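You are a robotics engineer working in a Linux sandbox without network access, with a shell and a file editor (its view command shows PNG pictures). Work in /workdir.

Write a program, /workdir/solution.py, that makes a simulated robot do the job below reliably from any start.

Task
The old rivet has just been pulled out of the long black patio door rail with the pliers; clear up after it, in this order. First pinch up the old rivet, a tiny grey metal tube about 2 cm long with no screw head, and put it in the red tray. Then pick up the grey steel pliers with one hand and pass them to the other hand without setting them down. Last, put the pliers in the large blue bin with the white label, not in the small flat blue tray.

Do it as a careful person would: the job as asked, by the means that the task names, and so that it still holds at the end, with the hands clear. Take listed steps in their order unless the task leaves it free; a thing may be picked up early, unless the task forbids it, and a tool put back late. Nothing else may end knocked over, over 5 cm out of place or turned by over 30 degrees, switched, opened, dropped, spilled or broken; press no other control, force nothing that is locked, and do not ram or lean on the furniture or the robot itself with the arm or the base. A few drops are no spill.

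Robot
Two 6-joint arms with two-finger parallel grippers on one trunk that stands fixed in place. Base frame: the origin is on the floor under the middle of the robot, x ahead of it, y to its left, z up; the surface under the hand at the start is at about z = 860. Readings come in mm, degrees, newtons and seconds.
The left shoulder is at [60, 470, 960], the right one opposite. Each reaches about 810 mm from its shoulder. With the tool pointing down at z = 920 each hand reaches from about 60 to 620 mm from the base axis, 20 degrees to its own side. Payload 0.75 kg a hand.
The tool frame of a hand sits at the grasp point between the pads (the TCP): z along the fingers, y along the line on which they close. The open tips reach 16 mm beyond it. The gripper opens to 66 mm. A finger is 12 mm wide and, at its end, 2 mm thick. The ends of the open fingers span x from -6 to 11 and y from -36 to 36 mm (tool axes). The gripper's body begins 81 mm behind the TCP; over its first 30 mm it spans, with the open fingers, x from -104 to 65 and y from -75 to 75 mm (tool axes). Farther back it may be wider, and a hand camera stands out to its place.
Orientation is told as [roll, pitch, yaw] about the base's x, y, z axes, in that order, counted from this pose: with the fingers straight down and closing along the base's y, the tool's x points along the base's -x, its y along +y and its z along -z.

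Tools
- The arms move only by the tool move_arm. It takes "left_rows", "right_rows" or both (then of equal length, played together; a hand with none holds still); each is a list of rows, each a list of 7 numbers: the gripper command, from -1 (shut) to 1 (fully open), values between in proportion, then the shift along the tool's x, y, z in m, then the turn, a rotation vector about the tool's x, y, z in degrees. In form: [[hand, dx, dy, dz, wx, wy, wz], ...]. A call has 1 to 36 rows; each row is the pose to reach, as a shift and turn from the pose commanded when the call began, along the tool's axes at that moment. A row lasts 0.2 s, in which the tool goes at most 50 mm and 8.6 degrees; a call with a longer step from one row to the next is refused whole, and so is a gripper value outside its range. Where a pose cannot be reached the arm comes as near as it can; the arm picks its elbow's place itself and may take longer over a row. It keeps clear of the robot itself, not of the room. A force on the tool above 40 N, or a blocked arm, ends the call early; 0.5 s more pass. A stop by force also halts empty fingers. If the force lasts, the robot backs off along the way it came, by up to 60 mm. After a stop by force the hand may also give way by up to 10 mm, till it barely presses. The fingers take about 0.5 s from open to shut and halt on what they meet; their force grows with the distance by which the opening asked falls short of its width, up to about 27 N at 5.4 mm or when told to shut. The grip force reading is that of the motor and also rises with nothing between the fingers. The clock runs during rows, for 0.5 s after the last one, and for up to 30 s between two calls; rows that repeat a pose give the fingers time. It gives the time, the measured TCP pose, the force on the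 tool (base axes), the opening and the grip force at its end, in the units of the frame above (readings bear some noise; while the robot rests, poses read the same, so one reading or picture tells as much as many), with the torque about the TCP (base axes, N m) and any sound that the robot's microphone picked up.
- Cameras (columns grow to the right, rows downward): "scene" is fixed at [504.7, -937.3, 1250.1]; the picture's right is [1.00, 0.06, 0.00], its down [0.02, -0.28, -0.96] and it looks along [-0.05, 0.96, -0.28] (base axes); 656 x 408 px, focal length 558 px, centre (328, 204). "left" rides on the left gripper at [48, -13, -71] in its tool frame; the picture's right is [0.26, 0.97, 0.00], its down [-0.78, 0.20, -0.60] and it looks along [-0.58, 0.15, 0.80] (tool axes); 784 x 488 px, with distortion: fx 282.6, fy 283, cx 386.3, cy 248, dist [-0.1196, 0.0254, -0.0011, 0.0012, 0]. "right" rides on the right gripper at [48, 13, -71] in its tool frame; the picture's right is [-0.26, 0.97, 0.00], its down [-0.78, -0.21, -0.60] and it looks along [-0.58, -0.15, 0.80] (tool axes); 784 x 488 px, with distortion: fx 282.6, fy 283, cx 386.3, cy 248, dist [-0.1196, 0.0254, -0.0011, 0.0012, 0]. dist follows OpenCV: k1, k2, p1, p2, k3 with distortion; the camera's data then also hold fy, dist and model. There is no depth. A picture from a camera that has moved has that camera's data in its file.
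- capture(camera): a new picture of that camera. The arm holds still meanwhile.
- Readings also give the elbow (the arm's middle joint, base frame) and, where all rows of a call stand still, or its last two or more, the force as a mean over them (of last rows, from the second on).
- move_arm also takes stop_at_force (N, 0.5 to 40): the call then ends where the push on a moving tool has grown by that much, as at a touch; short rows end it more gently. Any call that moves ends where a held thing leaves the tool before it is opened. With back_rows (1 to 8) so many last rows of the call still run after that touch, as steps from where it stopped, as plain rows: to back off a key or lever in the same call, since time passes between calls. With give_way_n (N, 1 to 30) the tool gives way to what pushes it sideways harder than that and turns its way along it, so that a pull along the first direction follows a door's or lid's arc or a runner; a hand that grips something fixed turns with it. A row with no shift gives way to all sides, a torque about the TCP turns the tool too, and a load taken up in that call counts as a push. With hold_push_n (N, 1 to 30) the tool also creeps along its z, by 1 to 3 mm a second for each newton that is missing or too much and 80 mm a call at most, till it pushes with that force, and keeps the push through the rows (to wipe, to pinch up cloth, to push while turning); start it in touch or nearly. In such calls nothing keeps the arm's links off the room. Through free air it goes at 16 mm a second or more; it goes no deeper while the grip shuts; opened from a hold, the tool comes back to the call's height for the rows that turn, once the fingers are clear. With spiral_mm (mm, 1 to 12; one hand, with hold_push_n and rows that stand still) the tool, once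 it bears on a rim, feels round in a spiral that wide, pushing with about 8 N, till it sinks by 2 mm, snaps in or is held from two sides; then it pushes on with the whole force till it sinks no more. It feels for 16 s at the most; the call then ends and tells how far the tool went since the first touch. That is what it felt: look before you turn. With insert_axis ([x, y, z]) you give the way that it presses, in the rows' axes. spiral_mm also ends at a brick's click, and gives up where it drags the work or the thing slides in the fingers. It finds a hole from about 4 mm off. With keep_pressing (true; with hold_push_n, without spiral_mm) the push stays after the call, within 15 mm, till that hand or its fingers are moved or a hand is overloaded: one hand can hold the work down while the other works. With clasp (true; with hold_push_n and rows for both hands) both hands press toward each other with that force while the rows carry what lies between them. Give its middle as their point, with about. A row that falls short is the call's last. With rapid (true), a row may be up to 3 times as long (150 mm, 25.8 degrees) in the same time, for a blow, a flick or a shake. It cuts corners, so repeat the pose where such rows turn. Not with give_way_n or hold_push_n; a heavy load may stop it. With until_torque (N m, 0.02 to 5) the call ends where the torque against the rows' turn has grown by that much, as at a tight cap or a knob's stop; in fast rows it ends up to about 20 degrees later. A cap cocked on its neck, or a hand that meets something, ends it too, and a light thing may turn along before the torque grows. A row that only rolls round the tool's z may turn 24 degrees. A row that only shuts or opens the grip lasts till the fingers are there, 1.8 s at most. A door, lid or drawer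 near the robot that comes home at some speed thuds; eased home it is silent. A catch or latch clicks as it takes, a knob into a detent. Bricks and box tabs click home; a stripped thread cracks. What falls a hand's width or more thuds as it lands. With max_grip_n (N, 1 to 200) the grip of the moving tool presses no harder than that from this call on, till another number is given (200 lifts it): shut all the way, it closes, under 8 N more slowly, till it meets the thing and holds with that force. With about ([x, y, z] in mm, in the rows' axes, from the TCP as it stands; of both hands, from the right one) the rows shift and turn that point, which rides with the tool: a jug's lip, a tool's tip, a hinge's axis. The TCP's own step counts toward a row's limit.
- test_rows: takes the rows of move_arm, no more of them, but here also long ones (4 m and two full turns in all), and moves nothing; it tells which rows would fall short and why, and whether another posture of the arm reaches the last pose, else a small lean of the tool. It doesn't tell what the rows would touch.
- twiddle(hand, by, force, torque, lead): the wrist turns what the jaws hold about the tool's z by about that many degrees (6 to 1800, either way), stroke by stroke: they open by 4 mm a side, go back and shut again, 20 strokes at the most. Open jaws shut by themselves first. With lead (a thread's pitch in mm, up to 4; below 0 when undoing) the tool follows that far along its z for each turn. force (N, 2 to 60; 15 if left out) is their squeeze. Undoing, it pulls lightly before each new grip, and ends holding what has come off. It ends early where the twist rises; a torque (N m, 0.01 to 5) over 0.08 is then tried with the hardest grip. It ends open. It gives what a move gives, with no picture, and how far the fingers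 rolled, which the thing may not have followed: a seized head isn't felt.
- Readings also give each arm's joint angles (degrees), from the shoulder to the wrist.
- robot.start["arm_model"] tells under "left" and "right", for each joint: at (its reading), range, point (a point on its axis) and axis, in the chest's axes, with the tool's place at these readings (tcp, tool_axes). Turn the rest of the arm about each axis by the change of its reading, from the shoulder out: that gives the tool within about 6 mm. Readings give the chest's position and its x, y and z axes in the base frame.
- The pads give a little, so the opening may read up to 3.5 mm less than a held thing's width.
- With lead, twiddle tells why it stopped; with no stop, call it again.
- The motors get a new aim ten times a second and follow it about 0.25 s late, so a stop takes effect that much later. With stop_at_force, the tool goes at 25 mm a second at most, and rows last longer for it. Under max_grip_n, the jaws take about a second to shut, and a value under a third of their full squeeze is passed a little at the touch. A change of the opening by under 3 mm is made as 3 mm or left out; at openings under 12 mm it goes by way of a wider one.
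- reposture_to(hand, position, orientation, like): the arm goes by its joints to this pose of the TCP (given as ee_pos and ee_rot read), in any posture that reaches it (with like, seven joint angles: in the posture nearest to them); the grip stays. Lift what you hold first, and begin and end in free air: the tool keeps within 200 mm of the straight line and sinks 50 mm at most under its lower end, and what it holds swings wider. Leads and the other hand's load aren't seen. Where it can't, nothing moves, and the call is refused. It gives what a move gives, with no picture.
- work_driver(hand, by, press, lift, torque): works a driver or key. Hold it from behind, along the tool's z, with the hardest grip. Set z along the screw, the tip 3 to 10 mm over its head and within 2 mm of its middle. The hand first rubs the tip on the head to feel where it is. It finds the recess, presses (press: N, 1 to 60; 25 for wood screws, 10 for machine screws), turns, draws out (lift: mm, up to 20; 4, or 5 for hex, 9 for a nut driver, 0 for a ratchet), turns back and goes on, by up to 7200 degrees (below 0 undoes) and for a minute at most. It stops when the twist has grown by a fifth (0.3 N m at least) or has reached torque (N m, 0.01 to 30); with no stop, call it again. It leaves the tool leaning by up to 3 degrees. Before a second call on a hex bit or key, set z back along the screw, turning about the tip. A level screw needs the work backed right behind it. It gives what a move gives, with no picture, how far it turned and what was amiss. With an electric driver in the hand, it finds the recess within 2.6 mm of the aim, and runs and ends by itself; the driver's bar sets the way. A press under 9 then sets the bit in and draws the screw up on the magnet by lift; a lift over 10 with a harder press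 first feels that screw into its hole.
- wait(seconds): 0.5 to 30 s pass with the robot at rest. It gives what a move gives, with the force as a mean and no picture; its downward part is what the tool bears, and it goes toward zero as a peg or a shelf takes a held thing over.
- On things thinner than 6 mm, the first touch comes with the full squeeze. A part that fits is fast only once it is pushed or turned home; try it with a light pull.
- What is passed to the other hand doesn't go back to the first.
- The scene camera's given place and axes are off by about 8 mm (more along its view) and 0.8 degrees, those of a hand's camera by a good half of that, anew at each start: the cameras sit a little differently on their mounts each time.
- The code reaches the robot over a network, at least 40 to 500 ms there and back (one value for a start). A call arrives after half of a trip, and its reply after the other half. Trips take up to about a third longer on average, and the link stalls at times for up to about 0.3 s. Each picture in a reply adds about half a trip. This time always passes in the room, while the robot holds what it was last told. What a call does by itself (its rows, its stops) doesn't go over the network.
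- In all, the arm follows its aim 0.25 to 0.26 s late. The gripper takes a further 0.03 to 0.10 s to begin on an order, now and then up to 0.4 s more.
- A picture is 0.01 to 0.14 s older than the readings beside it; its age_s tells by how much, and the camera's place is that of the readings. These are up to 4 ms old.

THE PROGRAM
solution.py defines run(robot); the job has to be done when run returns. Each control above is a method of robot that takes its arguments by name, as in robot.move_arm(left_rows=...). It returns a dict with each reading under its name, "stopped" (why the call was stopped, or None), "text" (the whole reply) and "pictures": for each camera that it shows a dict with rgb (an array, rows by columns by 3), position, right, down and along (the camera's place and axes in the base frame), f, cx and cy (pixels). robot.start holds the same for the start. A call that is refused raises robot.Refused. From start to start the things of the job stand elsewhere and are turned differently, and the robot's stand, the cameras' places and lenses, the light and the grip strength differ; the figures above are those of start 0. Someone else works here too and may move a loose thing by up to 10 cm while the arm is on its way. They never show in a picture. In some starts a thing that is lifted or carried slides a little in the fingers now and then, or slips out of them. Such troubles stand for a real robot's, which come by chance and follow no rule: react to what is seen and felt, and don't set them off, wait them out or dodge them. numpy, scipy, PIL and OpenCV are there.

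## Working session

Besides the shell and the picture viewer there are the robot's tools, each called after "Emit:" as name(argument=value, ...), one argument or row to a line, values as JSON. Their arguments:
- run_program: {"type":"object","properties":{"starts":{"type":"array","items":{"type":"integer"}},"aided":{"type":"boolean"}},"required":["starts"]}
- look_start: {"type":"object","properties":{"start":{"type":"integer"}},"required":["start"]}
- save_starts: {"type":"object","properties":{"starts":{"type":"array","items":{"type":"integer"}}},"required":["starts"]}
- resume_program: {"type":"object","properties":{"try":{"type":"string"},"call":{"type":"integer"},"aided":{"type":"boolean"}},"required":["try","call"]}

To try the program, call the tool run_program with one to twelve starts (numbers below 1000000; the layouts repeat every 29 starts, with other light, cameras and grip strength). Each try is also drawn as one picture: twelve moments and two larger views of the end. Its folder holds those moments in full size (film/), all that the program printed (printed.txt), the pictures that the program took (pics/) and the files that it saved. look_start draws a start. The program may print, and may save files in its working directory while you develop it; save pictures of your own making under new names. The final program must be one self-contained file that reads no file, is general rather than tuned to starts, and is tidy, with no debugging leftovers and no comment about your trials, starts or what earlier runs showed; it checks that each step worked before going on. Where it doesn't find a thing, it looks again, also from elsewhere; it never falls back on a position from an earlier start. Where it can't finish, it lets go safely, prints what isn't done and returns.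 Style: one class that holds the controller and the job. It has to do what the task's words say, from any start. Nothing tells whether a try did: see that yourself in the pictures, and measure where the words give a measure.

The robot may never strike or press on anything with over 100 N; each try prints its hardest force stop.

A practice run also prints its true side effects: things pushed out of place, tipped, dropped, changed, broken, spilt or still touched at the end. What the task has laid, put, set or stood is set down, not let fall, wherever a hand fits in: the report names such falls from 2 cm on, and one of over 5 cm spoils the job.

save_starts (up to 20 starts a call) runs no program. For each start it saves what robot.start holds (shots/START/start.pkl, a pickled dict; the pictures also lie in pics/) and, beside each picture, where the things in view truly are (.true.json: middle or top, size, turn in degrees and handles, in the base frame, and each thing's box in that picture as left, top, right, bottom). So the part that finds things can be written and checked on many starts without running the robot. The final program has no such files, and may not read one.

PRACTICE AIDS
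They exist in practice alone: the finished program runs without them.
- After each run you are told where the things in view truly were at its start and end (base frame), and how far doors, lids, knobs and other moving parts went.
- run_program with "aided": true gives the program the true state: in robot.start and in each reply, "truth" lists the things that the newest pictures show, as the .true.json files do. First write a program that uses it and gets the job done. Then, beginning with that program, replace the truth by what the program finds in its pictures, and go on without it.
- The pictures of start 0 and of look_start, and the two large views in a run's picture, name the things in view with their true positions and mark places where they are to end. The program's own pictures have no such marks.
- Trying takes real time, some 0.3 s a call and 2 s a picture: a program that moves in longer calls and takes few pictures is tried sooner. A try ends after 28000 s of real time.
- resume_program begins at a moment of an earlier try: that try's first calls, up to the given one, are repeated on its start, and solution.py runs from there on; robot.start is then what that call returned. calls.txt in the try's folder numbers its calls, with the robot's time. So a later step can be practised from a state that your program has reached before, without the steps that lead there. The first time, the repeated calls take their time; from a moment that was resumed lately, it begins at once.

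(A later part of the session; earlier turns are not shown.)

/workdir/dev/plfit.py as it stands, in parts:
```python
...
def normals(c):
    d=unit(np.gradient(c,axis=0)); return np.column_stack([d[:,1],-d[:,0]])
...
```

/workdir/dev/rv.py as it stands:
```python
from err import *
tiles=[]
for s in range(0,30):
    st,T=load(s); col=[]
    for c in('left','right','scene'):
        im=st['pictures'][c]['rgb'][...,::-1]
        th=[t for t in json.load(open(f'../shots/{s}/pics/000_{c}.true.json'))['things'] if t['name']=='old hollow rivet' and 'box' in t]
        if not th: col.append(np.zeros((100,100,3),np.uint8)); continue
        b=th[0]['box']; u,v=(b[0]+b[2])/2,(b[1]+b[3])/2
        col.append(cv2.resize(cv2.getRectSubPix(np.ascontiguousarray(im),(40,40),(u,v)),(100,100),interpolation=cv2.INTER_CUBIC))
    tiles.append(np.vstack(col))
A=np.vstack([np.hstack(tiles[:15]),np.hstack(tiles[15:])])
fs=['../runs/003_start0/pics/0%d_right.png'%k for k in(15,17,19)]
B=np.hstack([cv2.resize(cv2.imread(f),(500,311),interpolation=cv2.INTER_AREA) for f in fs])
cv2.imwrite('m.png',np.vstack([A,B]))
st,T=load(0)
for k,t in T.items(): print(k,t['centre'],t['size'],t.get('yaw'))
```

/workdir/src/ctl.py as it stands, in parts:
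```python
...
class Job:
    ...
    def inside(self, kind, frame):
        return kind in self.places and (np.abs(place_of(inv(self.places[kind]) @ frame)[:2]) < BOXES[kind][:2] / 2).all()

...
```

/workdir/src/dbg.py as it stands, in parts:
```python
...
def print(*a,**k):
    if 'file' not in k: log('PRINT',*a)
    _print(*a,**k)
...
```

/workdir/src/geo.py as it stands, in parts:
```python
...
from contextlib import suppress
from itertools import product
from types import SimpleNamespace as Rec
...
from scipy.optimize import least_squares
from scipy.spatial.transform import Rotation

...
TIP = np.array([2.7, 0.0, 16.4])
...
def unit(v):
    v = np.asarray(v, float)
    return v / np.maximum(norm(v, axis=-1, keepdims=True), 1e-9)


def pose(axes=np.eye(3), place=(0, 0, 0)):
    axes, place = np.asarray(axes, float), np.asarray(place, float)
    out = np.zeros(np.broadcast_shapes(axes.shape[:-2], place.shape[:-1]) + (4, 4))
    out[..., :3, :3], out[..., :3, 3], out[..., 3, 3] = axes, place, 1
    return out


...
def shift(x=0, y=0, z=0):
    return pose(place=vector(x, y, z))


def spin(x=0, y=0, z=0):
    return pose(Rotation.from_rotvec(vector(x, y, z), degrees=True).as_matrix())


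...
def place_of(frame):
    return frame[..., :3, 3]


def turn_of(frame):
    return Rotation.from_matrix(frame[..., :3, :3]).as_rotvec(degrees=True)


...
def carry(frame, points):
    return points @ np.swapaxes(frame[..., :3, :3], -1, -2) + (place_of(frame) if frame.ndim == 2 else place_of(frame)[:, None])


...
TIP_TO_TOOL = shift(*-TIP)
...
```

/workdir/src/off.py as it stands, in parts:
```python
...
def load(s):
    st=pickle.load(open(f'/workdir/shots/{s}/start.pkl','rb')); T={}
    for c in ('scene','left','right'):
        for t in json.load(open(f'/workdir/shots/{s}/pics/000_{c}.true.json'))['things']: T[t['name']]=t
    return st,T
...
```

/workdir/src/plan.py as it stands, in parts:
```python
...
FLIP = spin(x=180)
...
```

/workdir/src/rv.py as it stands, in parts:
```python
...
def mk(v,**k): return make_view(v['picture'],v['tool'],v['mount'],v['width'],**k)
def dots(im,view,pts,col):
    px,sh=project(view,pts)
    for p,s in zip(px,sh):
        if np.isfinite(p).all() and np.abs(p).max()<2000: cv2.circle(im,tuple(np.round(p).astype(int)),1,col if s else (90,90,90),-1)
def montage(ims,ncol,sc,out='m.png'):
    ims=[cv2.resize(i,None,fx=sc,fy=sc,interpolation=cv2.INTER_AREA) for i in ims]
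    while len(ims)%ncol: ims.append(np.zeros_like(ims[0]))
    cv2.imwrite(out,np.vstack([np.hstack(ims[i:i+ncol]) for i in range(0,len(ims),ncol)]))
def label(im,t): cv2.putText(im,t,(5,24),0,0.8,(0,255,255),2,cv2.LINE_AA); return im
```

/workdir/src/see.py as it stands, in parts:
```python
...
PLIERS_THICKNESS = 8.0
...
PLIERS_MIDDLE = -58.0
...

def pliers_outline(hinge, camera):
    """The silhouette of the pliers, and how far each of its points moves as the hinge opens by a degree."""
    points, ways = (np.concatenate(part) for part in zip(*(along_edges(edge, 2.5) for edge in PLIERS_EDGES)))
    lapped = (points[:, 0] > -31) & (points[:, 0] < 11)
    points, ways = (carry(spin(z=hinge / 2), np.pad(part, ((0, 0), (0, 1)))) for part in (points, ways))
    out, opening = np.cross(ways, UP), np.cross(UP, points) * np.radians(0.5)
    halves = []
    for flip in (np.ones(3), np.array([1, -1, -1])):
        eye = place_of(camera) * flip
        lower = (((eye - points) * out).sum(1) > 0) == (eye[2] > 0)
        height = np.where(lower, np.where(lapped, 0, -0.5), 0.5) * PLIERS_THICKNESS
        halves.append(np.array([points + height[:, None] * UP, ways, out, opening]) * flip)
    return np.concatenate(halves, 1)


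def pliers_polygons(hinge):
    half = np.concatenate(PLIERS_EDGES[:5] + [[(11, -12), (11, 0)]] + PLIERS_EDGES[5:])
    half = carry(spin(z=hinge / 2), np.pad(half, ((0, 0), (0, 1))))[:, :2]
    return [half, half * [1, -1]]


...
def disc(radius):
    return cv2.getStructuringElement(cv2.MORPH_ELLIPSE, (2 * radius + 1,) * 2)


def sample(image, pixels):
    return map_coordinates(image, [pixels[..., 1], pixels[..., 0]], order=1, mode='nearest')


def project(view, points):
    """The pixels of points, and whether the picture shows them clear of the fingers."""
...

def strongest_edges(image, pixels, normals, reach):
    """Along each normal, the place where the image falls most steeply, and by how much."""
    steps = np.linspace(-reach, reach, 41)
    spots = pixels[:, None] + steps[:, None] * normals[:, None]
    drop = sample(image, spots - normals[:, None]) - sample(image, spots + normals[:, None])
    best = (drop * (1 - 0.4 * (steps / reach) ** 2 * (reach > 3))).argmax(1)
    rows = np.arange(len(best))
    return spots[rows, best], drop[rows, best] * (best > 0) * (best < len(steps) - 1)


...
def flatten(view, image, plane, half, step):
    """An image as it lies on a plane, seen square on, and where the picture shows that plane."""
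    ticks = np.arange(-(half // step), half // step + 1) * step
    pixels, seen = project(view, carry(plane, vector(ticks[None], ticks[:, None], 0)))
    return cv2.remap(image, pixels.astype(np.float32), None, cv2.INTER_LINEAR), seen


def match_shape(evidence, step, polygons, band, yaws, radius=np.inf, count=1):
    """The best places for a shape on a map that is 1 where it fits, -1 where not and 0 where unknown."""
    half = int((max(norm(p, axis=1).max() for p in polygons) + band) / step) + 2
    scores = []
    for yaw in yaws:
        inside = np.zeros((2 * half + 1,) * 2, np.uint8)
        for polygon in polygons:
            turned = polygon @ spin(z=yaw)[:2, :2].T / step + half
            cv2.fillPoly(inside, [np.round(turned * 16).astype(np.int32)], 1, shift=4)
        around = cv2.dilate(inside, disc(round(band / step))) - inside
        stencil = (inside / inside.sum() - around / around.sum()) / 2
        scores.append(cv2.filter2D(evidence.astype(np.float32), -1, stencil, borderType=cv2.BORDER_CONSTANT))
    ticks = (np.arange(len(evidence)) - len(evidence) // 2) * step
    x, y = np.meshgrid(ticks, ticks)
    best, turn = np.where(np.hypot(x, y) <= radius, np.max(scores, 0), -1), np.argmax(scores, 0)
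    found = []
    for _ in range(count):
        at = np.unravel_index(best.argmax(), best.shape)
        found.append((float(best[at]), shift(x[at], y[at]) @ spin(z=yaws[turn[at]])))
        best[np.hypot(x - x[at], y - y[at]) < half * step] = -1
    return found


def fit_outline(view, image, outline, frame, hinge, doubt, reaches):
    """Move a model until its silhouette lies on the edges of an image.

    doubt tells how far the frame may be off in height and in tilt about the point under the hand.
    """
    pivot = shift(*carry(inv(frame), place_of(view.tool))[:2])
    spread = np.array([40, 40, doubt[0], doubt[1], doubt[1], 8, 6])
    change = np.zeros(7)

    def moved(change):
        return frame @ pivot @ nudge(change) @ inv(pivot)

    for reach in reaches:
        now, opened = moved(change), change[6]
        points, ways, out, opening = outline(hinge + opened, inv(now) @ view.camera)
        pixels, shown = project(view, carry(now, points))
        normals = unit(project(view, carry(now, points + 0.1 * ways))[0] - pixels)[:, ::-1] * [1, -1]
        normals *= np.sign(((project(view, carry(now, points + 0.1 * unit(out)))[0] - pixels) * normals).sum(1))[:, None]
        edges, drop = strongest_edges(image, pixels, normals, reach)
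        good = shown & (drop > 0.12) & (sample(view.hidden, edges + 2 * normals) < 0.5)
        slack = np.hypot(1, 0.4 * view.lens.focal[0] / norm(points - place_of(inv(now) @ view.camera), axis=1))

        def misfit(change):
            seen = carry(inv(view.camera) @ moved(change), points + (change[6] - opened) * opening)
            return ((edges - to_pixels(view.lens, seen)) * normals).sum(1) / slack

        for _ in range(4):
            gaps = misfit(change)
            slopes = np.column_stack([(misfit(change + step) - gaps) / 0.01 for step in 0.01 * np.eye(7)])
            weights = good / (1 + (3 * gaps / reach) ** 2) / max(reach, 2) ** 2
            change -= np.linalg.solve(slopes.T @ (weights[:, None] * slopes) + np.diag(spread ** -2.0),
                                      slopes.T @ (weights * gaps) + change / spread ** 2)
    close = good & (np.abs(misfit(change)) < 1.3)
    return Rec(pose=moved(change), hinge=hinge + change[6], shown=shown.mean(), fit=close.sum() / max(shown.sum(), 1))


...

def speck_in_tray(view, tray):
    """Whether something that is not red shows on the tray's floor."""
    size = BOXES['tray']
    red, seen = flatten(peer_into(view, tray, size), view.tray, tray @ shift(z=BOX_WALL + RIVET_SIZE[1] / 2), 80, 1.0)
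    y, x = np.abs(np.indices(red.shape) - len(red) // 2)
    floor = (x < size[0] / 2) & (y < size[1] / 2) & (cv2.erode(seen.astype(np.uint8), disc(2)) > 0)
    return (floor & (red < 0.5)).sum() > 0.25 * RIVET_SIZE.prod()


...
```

```bash
cd /workdir/src; python3 - <<'E'
import re
s=open('see.py').read()
s=s.replace('''def pliers_outline(hinge, camera):
    """The silhouette of the pliers, and how far each of its points moves as the hinge opens by a degree."""''','''def pliers_outline(hinge, camera, face=False):
    """The silhouette of the pliers, or the rim of their near face, and how its points move as the hinge opens by a degree."""''')
s=s.replace("lower = (((eye - points) * out).sum(1) > 0) == (eye[2] > 0)","lower = ((((eye - points) * out).sum(1) > 0) & (not face)) == (eye[2] > 0)")
s=s.replace('''def strongest_edges(image, pixels, normals, reach):
    """Along each normal, the place where the image falls most steeply, and by how much."""
    steps = np.linspace(-reach, reach, 41)
    spots = pixels[:, None] + steps[:, None] * normals[:, None]
    drop = sample(image, spots - normals[:, None]) - sample(image, spots + normals[:, None])
''','''def strongest_edges(image, pixels, normals, reach, rising=0.0):
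    """Along each normal, the place where the image falls most steeply, and by how much. A rise counts by the given share."""
    steps = np.linspace(-reach, reach, 41)
    spots = pixels[:, None] + steps[:, None] * normals[:, None]
    drop = sample(image, spots - normals[:, None]) - sample(image, spots + normals[:, None])
    drop = np.maximum(drop, -rising * drop)
''')
s=s.replace('''def match_shape(evidence, step, polygons, band, yaws, radius=np.inf, count=1):
    """The best places for a shape on a map that is 1 where it fits, -1 where not and 0 where unknown."""
''','''def edge_ways(image, faint):
    """The edges of an image as complex numbers that tell their direction, whichever side is the brighter."""
    rows, columns = np.gradient(image.astype(np.float32))
    return (columns + 1j * rows) ** 2 / (columns ** 2 + rows ** 2 + faint ** 2)


def match_shape(evidence, step, polygons, band, yaws, radius=np.inf, count=1):
    """The best places for a shape on a map of edge_ways, or on one that is 1 where it fits, -1 where not and 0 where unknown."""
''')
s=s.replace('''        around = cv2.dilate(inside, disc(round(band / step))) - inside
        stencil = (inside / inside.sum() - around / around.sum()) / 2
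        scores.append(cv2.filter2D(evidence.astype(np.float32), -1, stencil, borderType=cv2.BORDER_CONSTANT))
''','''        around = cv2.dilate(inside, disc(round(band / step))) - inside
        stencil = edge_ways(cv2.blur(inside * 1.0, (2, 2)), 0.3) if np.iscomplexobj(evidence) else inside / inside.sum() - around / around.sum()
        scores.append(correlate(evidence, stencil / np.abs(stencil).sum(), 'same', 'fft').real)
''')
s=s.replace("def fit_outline(view, image, outline, frame, hinge, doubt, reaches):","def fit_outline(view, image, outline, frame, hinge, doubt, reaches, rising=0.0):")
s=s.replace("edges, drop = strongest_edges(image, pixels, normals, reach)\n        good","edges, drop = strongest_edges(image, pixels, normals, reach, rising)\n        good")
s=s.replace('''def speck_in_tray(''','''def find_held_pliers(view, frames, radius, turn, hinges, doubt):
    """The same for pliers in the air, which show against all kinds of ground; they are found by their edges."""
    trials, step, yaws = [], 2.0, np.arange(-turn, turn + 1, 4)
    for frame in frames:
        plane = frame @ shift(PLIERS_MIDDLE)
        light, seen = flatten(view, view.light, plane @ shift(z=PLIERS_THICKNESS / 2), radius + 120, step)
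        edges = edge_ways(light, 0.04) * cv2.erode(seen.astype(np.uint8), disc(1))
        for hinge in hinges:
            polygons = [polygon - [PLIERS_MIDDLE, 0] for polygon in pliers_polygons(hinge)]
            score, spot = match_shape(edges, step, polygons, 2, yaws, radius)[0]
            trials.append((score, hinge, plane @ spot @ shift(-PLIERS_MIDDLE)))
    fits = []
    for score, hinge, guess in sorted(trials, key=lambda trial: -trial[0])[:6]:
        fit = fit_outline(view, 3 * view.light, partial(pliers_outline, face=True), guess, hinge, doubt, (8, 6, 4, 3, 2, 2), 0.5)
        fit.score = score
        fits += [fit]
    return sorted(fits, key=lambda fit: -fit.fit * fit.shown)


def speck_in_tray(''')
open('see.py','w').write(s)
g=open('geo.py').read()
g=g.replace("from itertools import product","from functools import partial\nfrom itertools import product").replace("from scipy.spatial","from scipy.signal import correlate\nfrom scipy.spatial")
open('geo.py','w').write(g)
E
cat > t20.py <<'E'
from rv import *
O=pickle.load(open('passes.pkl','rb'))
sel=[int(a) for a in sys.argv[1:]] or range(len(O))
ims=[]
for i in sel:
    o=O[i]; view=mk(o['v']); pinch=o['P']@FLIP@inv(o['held'])@shift(*TIP)
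    G=[pinch@spin(y=d)@TIP_TO_TOOL@o['held']@FLIP for d in range(-40,41,10)]
    t=time.time(); F=find_held_pliers(view,G,40,20,(0,8,16,25),(12,8)); t=time.time()-t
    f=F[0]; rel=inv(o['P'])@f.pose
    print(i,o['run'][-2:],o['v']['call'],'%.1fs'%t,place_of(rel),turn_of(rel),'h%.0f'%f.hinge,'sh%.2f'%f.shown,' '.join('%.2f/%.2f(%.0f)'%(x.fit,x.score,norm(place_of(x.pose@shift(-31))-place_of(f.pose@shift(-31)))) for x in F))
    im=o['v']['picture']['rgb'][...,::-1].copy()
    dots(im,view,carry(f.pose,pliers_outline(f.hinge,inv(f.pose)@view.camera,True)[0]),(0,0,255))
    ims.append(label(im[:360,180:600].copy(),f"{i} {f.fit:.2f}"))
montage(ims,6,0.75)
E
python3 t20.py $(seq 0 29)
```

```text
0 17 51 1.0s [-12.7  -3.6  12.2] [ 6.2 -6.4 -5.5] h30 sh0.82 0.58/0.32(0) 0.59/0.34(11) 0.48/0.37(6) 0.51/0.35(15) 0.36/0.35(41) 0.40/0.39(34)
1 17 53 1.0s [-8.8 -3.7 41.5] [  3.7 -12.2  -7.4] h27 sh0.76 0.71/0.37(0) 0.67/0.39(4) 0.51/0.39(13) 0.48/0.42(7) 0.33/0.34(15) 0.32/0.36(11)
2 17 55 1.0s [-5.7 -5.4 46.5] [ -1.1 -18.2  -6.4] h26 sh1.00 0.70/0.37(0) 0.59/0.40(4) 0.54/0.39(17) 0.54/0.37(41) 0.50/0.49(12) 0.33/0.42(18)
3 17 82 1.0s [-11.2  -2.1  17.1] [-0.5 -3.2 -0.5] h27 sh1.00 0.66/0.42(0) 0.66/0.42(0) 0.63/0.40(13) 0.61/0.40(3) 0.46/0.39(18) 0.43/0.40(26)
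4 17 84 0.9s [-12.9  -1.4  19. ] [-0.8 -1.8 -1.4] h27 sh0.74 0.73/0.34(0) 0.72/0.35(0) 0.43/0.33(20) 0.31/0.33(22) 0.37/0.32(24) 0.34/0.33(36)
5 17 86 0.9s [-8.4 -1.7 21. ] [-3.8 -2.5 -0.3] h25 sh1.00 0.77/0.38(0) 0.75/0.40(2) 0.63/0.40(5) 0.53/0.40(9) 0.52/0.39(31) 0.51/0.41(23)
6 17 89 0.9s [-9.1 -1.8 17.3] [-0.6 -5.2 -0.2] h26 sh1.00 0.71/0.40(0) 0.67/0.37(5) 0.63/0.36(15) 0.47/0.40(18) 0.46/0.36(7) 0.22/0.35(17)
7 17 91 0.9s [-8.  -2.4 17. ] [ 1.4 -4.7 -0. ] h27 sh1.00 0.62/0.37(0) 0.51/0.38(7) 0.38/0.40(25) 0.33/0.45(29) 0.32/0.40(19) 0.34/0.37(28)
8 26 46 0.9s [ 4.6 -5.7 15.2] [-3.7 -4.3 -1. ] h7 sh0.99 0.82/0.44(0) 0.81/0.45(4) 0.59/0.42(12) 0.48/0.42(24) 0.47/0.41(20) 0.46/0.39(46)
9 26 48 0.9s [ 2.7 -7.2 14.5] [-5.  -4.4 -1.6] h7 sh0.94 0.77/0.42(0) 0.74/0.50(5) 0.72/0.44(20) 0.58/0.42(41) 0.58/0.41(10) 0.54/0.40(46)
10 26 50 0.9s [ 6.  -5.1 14.2] [-3.2 -3.6 -0.6] h7 sh1.00 0.85/0.43(0) 0.84/0.45(4) 0.79/0.44(14) 0.56/0.42(13) 0.54/0.43(17) 0.50/0.43(24)
11 26 78 1.0s [ 1.9 -2.1  8. ] [-0.3 -3.7  2.1] h10 sh0.97 0.80/0.38(0) 0.78/0.41(1) 0.78/0.38(2) 0.70/0.34(3) 0.52/0.34(28) 0.49/0.34(49)
12 26 80 0.9s [ 0.9 -2.7 10.7] [-2.5 -4.3  1.6] h10 sh0.93 0.79/0.38(0) 0.77/0.41(3) 0.73/0.37(8) 0.70/0.38(10) 0.59/0.39(29) 0.55/0.37(28)
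13 26 82 0.9s [ 3.9 -0.3 14.8] [-1.2 -5.9  2.8] h10 sh1.00 0.87/0.44(0) 0.87/0.43(1) 0.87/0.43(1) 0.86/0.39(1) 0.55/0.42(33) 0.49/0.41(39)
14 26 85 0.8s [-0.5  0.2  9.1] [-1.4 -3.6  2.2] h10 sh0.94 0.87/0.42(0) 0.57/0.47(24) 0.56/0.38(16) 0.54/0.45(27) 0.53/0.45(26) 0.51/0.43(24)
15 26 87 0.8s [-24.7   3.1  14.2] [ -3.6 -17.2   3.7] h16 sh1.00 0.51/0.48(0) 0.49/0.52(13) 0.44/0.43(38) 0.40/0.50(40) 0.32/0.46(15) 0.32/0.56(14)
16 t8 47 0.8s [-12.8  -4.3   5.4] [-5.2 -0.6  9.8] h0 sh1.00 0.72/0.40(0) 0.70/0.36(1) 0.69/0.37(5) 0.68/0.37(1) 0.57/0.35(42) 0.52/0.37(5)
17 t8 49 0.8s [-12.7  -4.4   7.1] [-4.7 -4.9  9. ] h2 sh1.00 0.72/0.37(0) 0.72/0.41(2) 0.72/0.37(0) 0.67/0.37(6) 0.48/0.37(24) 0.46/0.39(31)
18 t8 51 0.8s [-13.3  -3.3   6. ] [-2.6 -1.1 10.3] h1 sh1.00 0.71/0.42(0) 0.69/0.41(4) 0.66/0.38(4) 0.56/0.38(13) 0.55/0.39(24) 0.46/0.39(11)
19 t8 54 0.8s [-9.8 -2.7  4.2] [-1.7  0.5  9.9] h0 sh0.91 0.73/0.37(0) 0.71/0.36(4) 0.71/0.36(1) 0.62/0.33(7) 0.50/0.33(26) 0.47/0.34(35)
20 t8 56 0.8s [-12.   -3.9   3.7] [-0.3  1.   9.9] h0 sh0.92 0.85/0.37(0) 0.83/0.40(0) 0.82/0.40(1) 0.52/0.38(24) 0.46/0.40(37) 0.45/0.40(20)
21 10 47 0.8s [-19.9 -19.8  15.7] [  1.2 -10.7   3.9] h7 sh1.00 0.57/0.49(0) 0.55/0.52(16) 0.50/0.48(45) 0.49/0.49(34) 0.42/0.50(11) 0.37/0.52(13)
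22 10 49 0.8s [-31.9 -27.4  15.2] [ -5.  -19.4   0.1] h9 sh1.00 0.56/0.55(0) 0.55/0.53(14) 0.47/0.50(52) 0.43/0.54(24) 0.42/0.52(43) 0.38/0.50(46)
23 10 51 0.8s [-29.5 -20.3   5.1] [ 3.1 -8.8  5.5] h9 sh1.00 0.59/0.48(0) 0.52/0.56(8) 0.51/0.55(37) 0.51/0.50(54) 0.48/0.51(18) 0.45/0.52(26)
24 10 80 0.8s [-11.1 -25.7  -6.7] [  3.6   2.5 -12.5] h24 sh1.00 0.90/0.54(0) 0.59/0.52(30) 0.59/0.57(23) 0.58/0.53(13) 0.57/0.58(58) 0.48/0.54(61)
25 10 82 0.8s [-10.4 -25.3  -3. ] [  0.7   0.5 -11.7] h23 sh0.87 0.80/0.51(0) 0.65/0.55(30) 0.55/0.52(15) 0.50/0.60(62) 0.49/0.54(66) 0.34/0.52(26)
26 10 84 0.8s [-10.2 -15.6  -0.1] [ 5.  -1.3 -7.6] h26 sh1.00 0.71/0.52(0) 0.62/0.57(11) 0.60/0.57(15) 0.60/0.54(33) 0.39/0.52(70) 0.36/0.57(37)
27 10 88 0.8s [ -1.9 -19.4   3.9] [  4.5  -0.4 -10.2] h23 sh0.94 0.76/0.46(0) 0.70/0.47(4) 0.73/0.45(13) 0.60/0.53(17) 0.50/0.50(24) 0.50/0.52(20)
28 10 90 0.8s [ -0.6 -18.    2.1] [ 5.1 -0.1 -9.6] h23 sh0.94 0.77/0.43(0) 0.58/0.47(5) 0.64/0.42(3) 0.50/0.47(26) 0.43/0.47(24) 0.39/0.46(21)
29 10 124 0.8s [ -4.6 -24.4   0.7] [ 4.1  0.7 -0.2] h23 sh1.00 0.82/0.53(0) 0.77/0.53(7) 0.56/0.55(19) 0.52/0.59(52) 0.49/0.53(14) 0.49/0.54(54)
```

View /workdir/src/m.png

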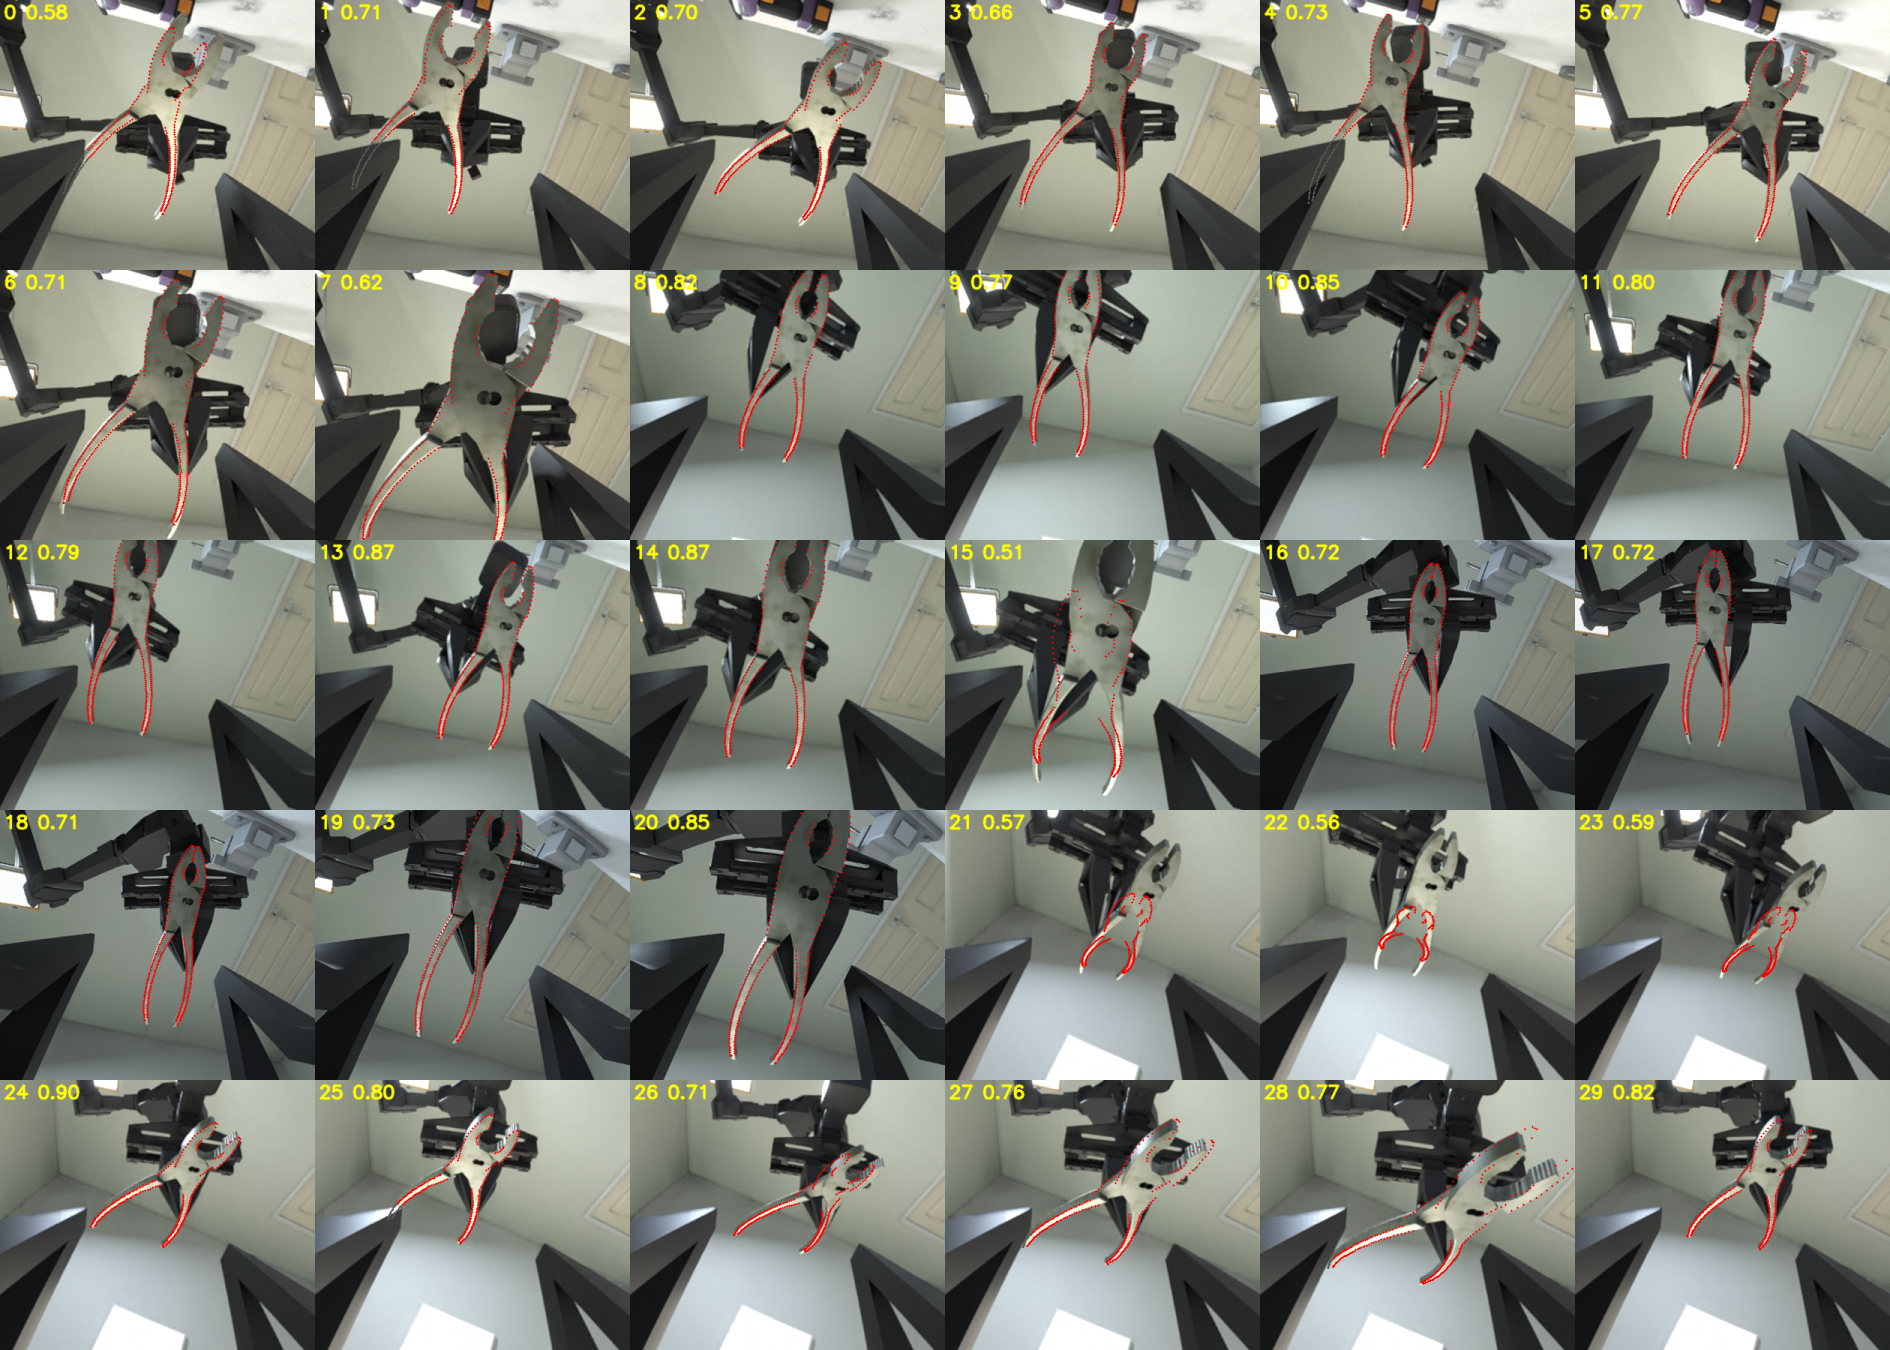

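```bash
cd /workdir/src; python3 - <<'E'
s=open('see.py').read()
a=s.index('def find_held_pliers'); b=s.index('def speck_in_tray')
s=s[:a]+'''def find_held_pliers(view, frames, radius, turn, hinges, doubt):
    """The same for pliers in the air, which show against all kinds of ground; they are found by their edges."""
    fits, step, yaws = [], 2.0, np.arange(-turn, turn + 1, 4)
    for frame in frames:
        plane, trials = frame @ shift(PLIERS_MIDDLE), []
        light, seen = flatten(view, view.light, plane @ shift(z=PLIERS_THICKNESS / 2), radius + 120, step)
        edges = edge_ways(light, 0.04) * cv2.erode(seen.astype(np.uint8), disc(1))
        for hinge in hinges:
            polygons = [polygon - [PLIERS_MIDDLE, 0] for polygon in pliers_polygons(hinge)]
            trials.append((*match_shape(edges, step, polygons, 2, yaws, radius)[0], hinge))
        for score, spot, hinge in sorted(trials, key=lambda trial: -trial[0])[:2]:
            guess = plane @ spot @ shift(-PLIERS_MIDDLE)
            fit = fit_outline(view, 3 * view.light, partial(pliers_outline, face=True), guess, hinge, doubt, (8, 6, 4, 3, 2, 2), 0.5)
            fit.score = score
            fits += [fit]
    return sorted(fits, key=lambda fit: -fit.gain)


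'''+s[b:]
s=s.replace('''        normals = unit(project(view, carry(now, points + 0.1 * ways))[0] - pixels)[:, ::-1] * [1, -1]
''','''        ahead = project(view, carry(now, points + 0.1 * ways))[0] - pixels
        normals = unit(ahead)[:, ::-1] * [1, -1]
''')
s=s.replace("shown=shown.mean(), fit=close.sum() / max(shown.sum(), 1))","shown=shown.mean(), fit=close.sum() / max(shown.sum(), 1),\n               gain=norm(ahead, axis=1) @ (2 * close - shown))")
open('see.py','w').write(s)
E
sed -i "s#'%.2f/%.2f(%.0f)'%(x.fit,x.score,#'%.2f/%.0f(%.0f)'%(x.fit,x.gain,#; s#for x in F))#for x in F[:6]))#" t20.py; python3 t20.py $(seq 0 29)
```

```text
0 17 51 1.2s [-12.7  -3.6  12.2] [ 6.2 -6.4 -5.5] h30 sh0.82 0.58/3(0) 0.59/1(11) 0.48/-3(6) 0.43/-4(35) 0.47/-5(19) 0.51/-5(15)
1 17 53 1.2s [-8.8 -3.7 41.5] [  3.7 -12.2  -7.4] h27 sh0.76 0.71/7(0) 0.67/7(4) 0.63/4(22) 0.51/2(13) 0.48/-1(7) 0.53/-1(25)
2 17 55 1.2s [-5.7 -5.4 46.5] [ -1.1 -18.2  -6.4] h26 sh1.00 0.70/12(0) 0.59/3(4) 0.50/0(68) 0.54/-0(46) 0.54/-0(41) 0.56/-0(26)
3 17 82 1.2s [-11.2  -2.1  17.1] [-0.5 -3.2 -0.5] h27 sh1.00 0.66/11(0) 0.66/11(0) 0.63/7(13) 0.61/5(3) 0.57/3(27) 0.46/1(12)
4 17 84 1.2s [-12.9  -1.4  19. ] [-0.4  0.  -1.4] h26 sh0.73 0.73/14(0) 0.73/13(1) 0.72/12(1) 0.69/11(1) 0.60/9(4) 0.57/8(5)
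5 17 86 1.2s [-8.4 -1.7 21. ] [-3.8 -2.5 -0.3] h25 sh1.00 0.77/18(0) 0.75/17(2) 0.76/16(6) 0.62/8(6) 0.63/7(5) 0.57/3(34)
6 17 89 1.2s [-9.1 -1.8 17.3] [-0.6 -5.2 -0.2] h26 sh1.00 0.71/21(0) 0.68/9(20) 0.67/7(5) 0.63/6(15) 0.49/3(4) 0.54/-1(1)
7 17 91 1.2s [-8.  -2.4 17. ] [ 1.4 -4.7 -0. ] h27 sh1.00 0.62/15(0) 0.51/4(7) 0.63/0(6) 0.38/-5(25) 0.49/-6(20) 0.47/-7(26)
8 26 46 1.2s [ 4.6 -5.7 15.2] [-3.7 -4.3 -1. ] h7 sh0.99 0.82/16(0) 0.81/16(4) 0.78/14(15) 0.70/9(20) 0.59/3(16) 0.55/2(45)
9 26 48 1.2s [ 2.7 -7.2 14.5] [-5.  -4.4 -1.6] h7 sh0.94 0.77/12(0) 0.74/11(5) 0.72/9(20) 0.62/8(2) 0.62/6(2) 0.57/5(53)
10 26 50 1.2s [ 6.  -5.1 14.2] [-3.2 -3.6 -0.6] h7 sh1.00 0.85/19(0) 0.84/18(4) 0.79/14(14) 0.78/14(14) 0.79/13(6) 0.74/11(19)
11 26 78 1.2s [ 1.9 -2.1  8. ] [-0.3 -3.7  2.1] h10 sh0.97 0.80/18(0) 0.78/17(1) 0.78/17(0) 0.78/17(2) 0.78/17(1) 0.70/12(3)
12 26 80 1.2s [ 0.9 -2.7 10.7] [-2.5 -4.3  1.6] h10 sh0.93 0.79/17(0) 0.78/16(0) 0.77/16(3) 0.71/13(1) 0.73/11(8) 0.70/11(10)
13 26 82 1.2s [ 3.6 -0.6 13. ] [-1.2 -5.2  2.7] h10 sh1.00 0.88/23(0) 0.87/23(0) 0.87/22(1) 0.87/22(1) 0.87/22(1) 0.87/22(1)
14 26 85 1.2s [-0.5  0.2  9.1] [-1.4 -3.6  2.2] h10 sh0.94 0.87/24(0) 0.87/24(1) 0.86/24(0) 0.86/23(1) 0.72/12(5) 0.62/9(3)
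15 26 87 1.1s [-3.1  1.1  8.1] [-2.3 -3.1  2.2] h10 sh0.92 0.81/26(0) 0.88/26(1) 0.67/14(4) 0.79/13(7) 0.49/-2(21) 0.53/-3(24)
16 t8 47 1.1s [-12.8  -4.3   5.4] [-5.2 -0.6  9.8] h0 sh1.00 0.72/14(0) 0.69/13(5) 0.70/13(1) 0.68/11(1) 0.62/9(1) 0.56/5(30)
17 t8 49 1.2s [-13.   -4.2   3.9] [-3.4 -1.1  9.4] h1 sh1.00 0.74/16(0) 0.72/15(0) 0.72/15(1) 0.72/15(1) 0.67/12(1) 0.67/11(5)
18 t8 51 1.2s [-13.3  -3.3   6. ] [-2.6 -1.1 10.3] h1 sh1.00 0.71/14(0) 0.70/13(1) 0.69/13(4) 0.64/11(2) 0.62/10(1) 0.66/10(4)
19 t8 54 1.2s [-9.3 -2.8  2.6] [-3.3  1.7  9.8] h-0 sh0.91 0.74/16(0) 0.73/16(1) 0.71/15(1) 0.71/14(4) 0.62/10(7) 0.53/3(1)
20 t8 56 1.2s [-12.   -3.9   3.7] [-0.3  1.   9.9] h0 sh0.92 0.85/25(0) 0.83/24(0) 0.82/22(1) 0.80/18(9) 0.55/5(8) 0.50/-1(10)
21 10 47 1.2s [ -7.8 -30.8  -8.1] [ 2.8  3.9 -2.6] h6 sh1.00 0.88/16(0) 0.85/15(11) 0.85/15(6) 0.85/15(7) 0.84/14(6) 0.82/14(15)
22 10 49 1.2s [ -9.4 -31.5  -9.8] [ 2.3  4.  -2.9] h6 sh1.00 0.90/18(0) 0.89/17(4) 0.86/15(5) 0.82/13(13) 0.82/11(10) 0.80/11(3)
23 10 51 1.1s [-11.5 -33.  -14.1] [ 2.2  5.5 -3.3] h6 sh1.00 0.86/15(0) 0.86/15(0) 0.84/14(6) 0.83/13(5) 0.75/8(27) 0.68/3(8)
24 10 80 1.1s [-12.4 -26.5  -8.5] [  3.6   3.1 -12.8] h25 sh1.00 0.91/19(0) 0.90/19(2) 0.90/18(2) 0.88/18(3) 0.86/18(3) 0.83/13(26)
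25 10 82 1.1s [-10.4 -25.3  -3. ] [  0.7   0.5 -11.7] h23 sh0.87 0.80/12(0) 0.80/11(3) 0.78/9(10) 0.78/9(10) 0.64/7(14) 0.65/3(30)
26 10 84 1.1s [-15.1 -27.5 -10.9] [  3.2   3.9 -13.4] h24 sh1.00 0.90/18(0) 0.78/9(35) 0.71/7(13) 0.76/7(29) 0.71/5(4) 0.49/2(8)
27 10 88 1.1s [-15.6 -26.9  -9.2] [  3.4   3.  -13. ] h25 sh0.96 0.90/21(0) 0.90/21(0) 0.70/7(22) 0.76/6(19) 0.73/5(6) 0.45/-1(5)
28 10 90 1.1s [-14.  -26.3  -7.7] [  1.4   4.5 -15.4] h19 sh0.96 0.71/16(0) 0.77/8(16) 0.60/4(6) 0.50/2(6) 0.64/-0(13) 0.50/-6(16)
29 10 124 1.1s [  3.3 -21.    8.8] [ 4.5 -0.9  0.8] h22 sh1.00 0.85/14(0) 0.84/14(4) 0.82/13(20) 0.82/12(11) 0.69/10(28) 0.77/7(5)
```

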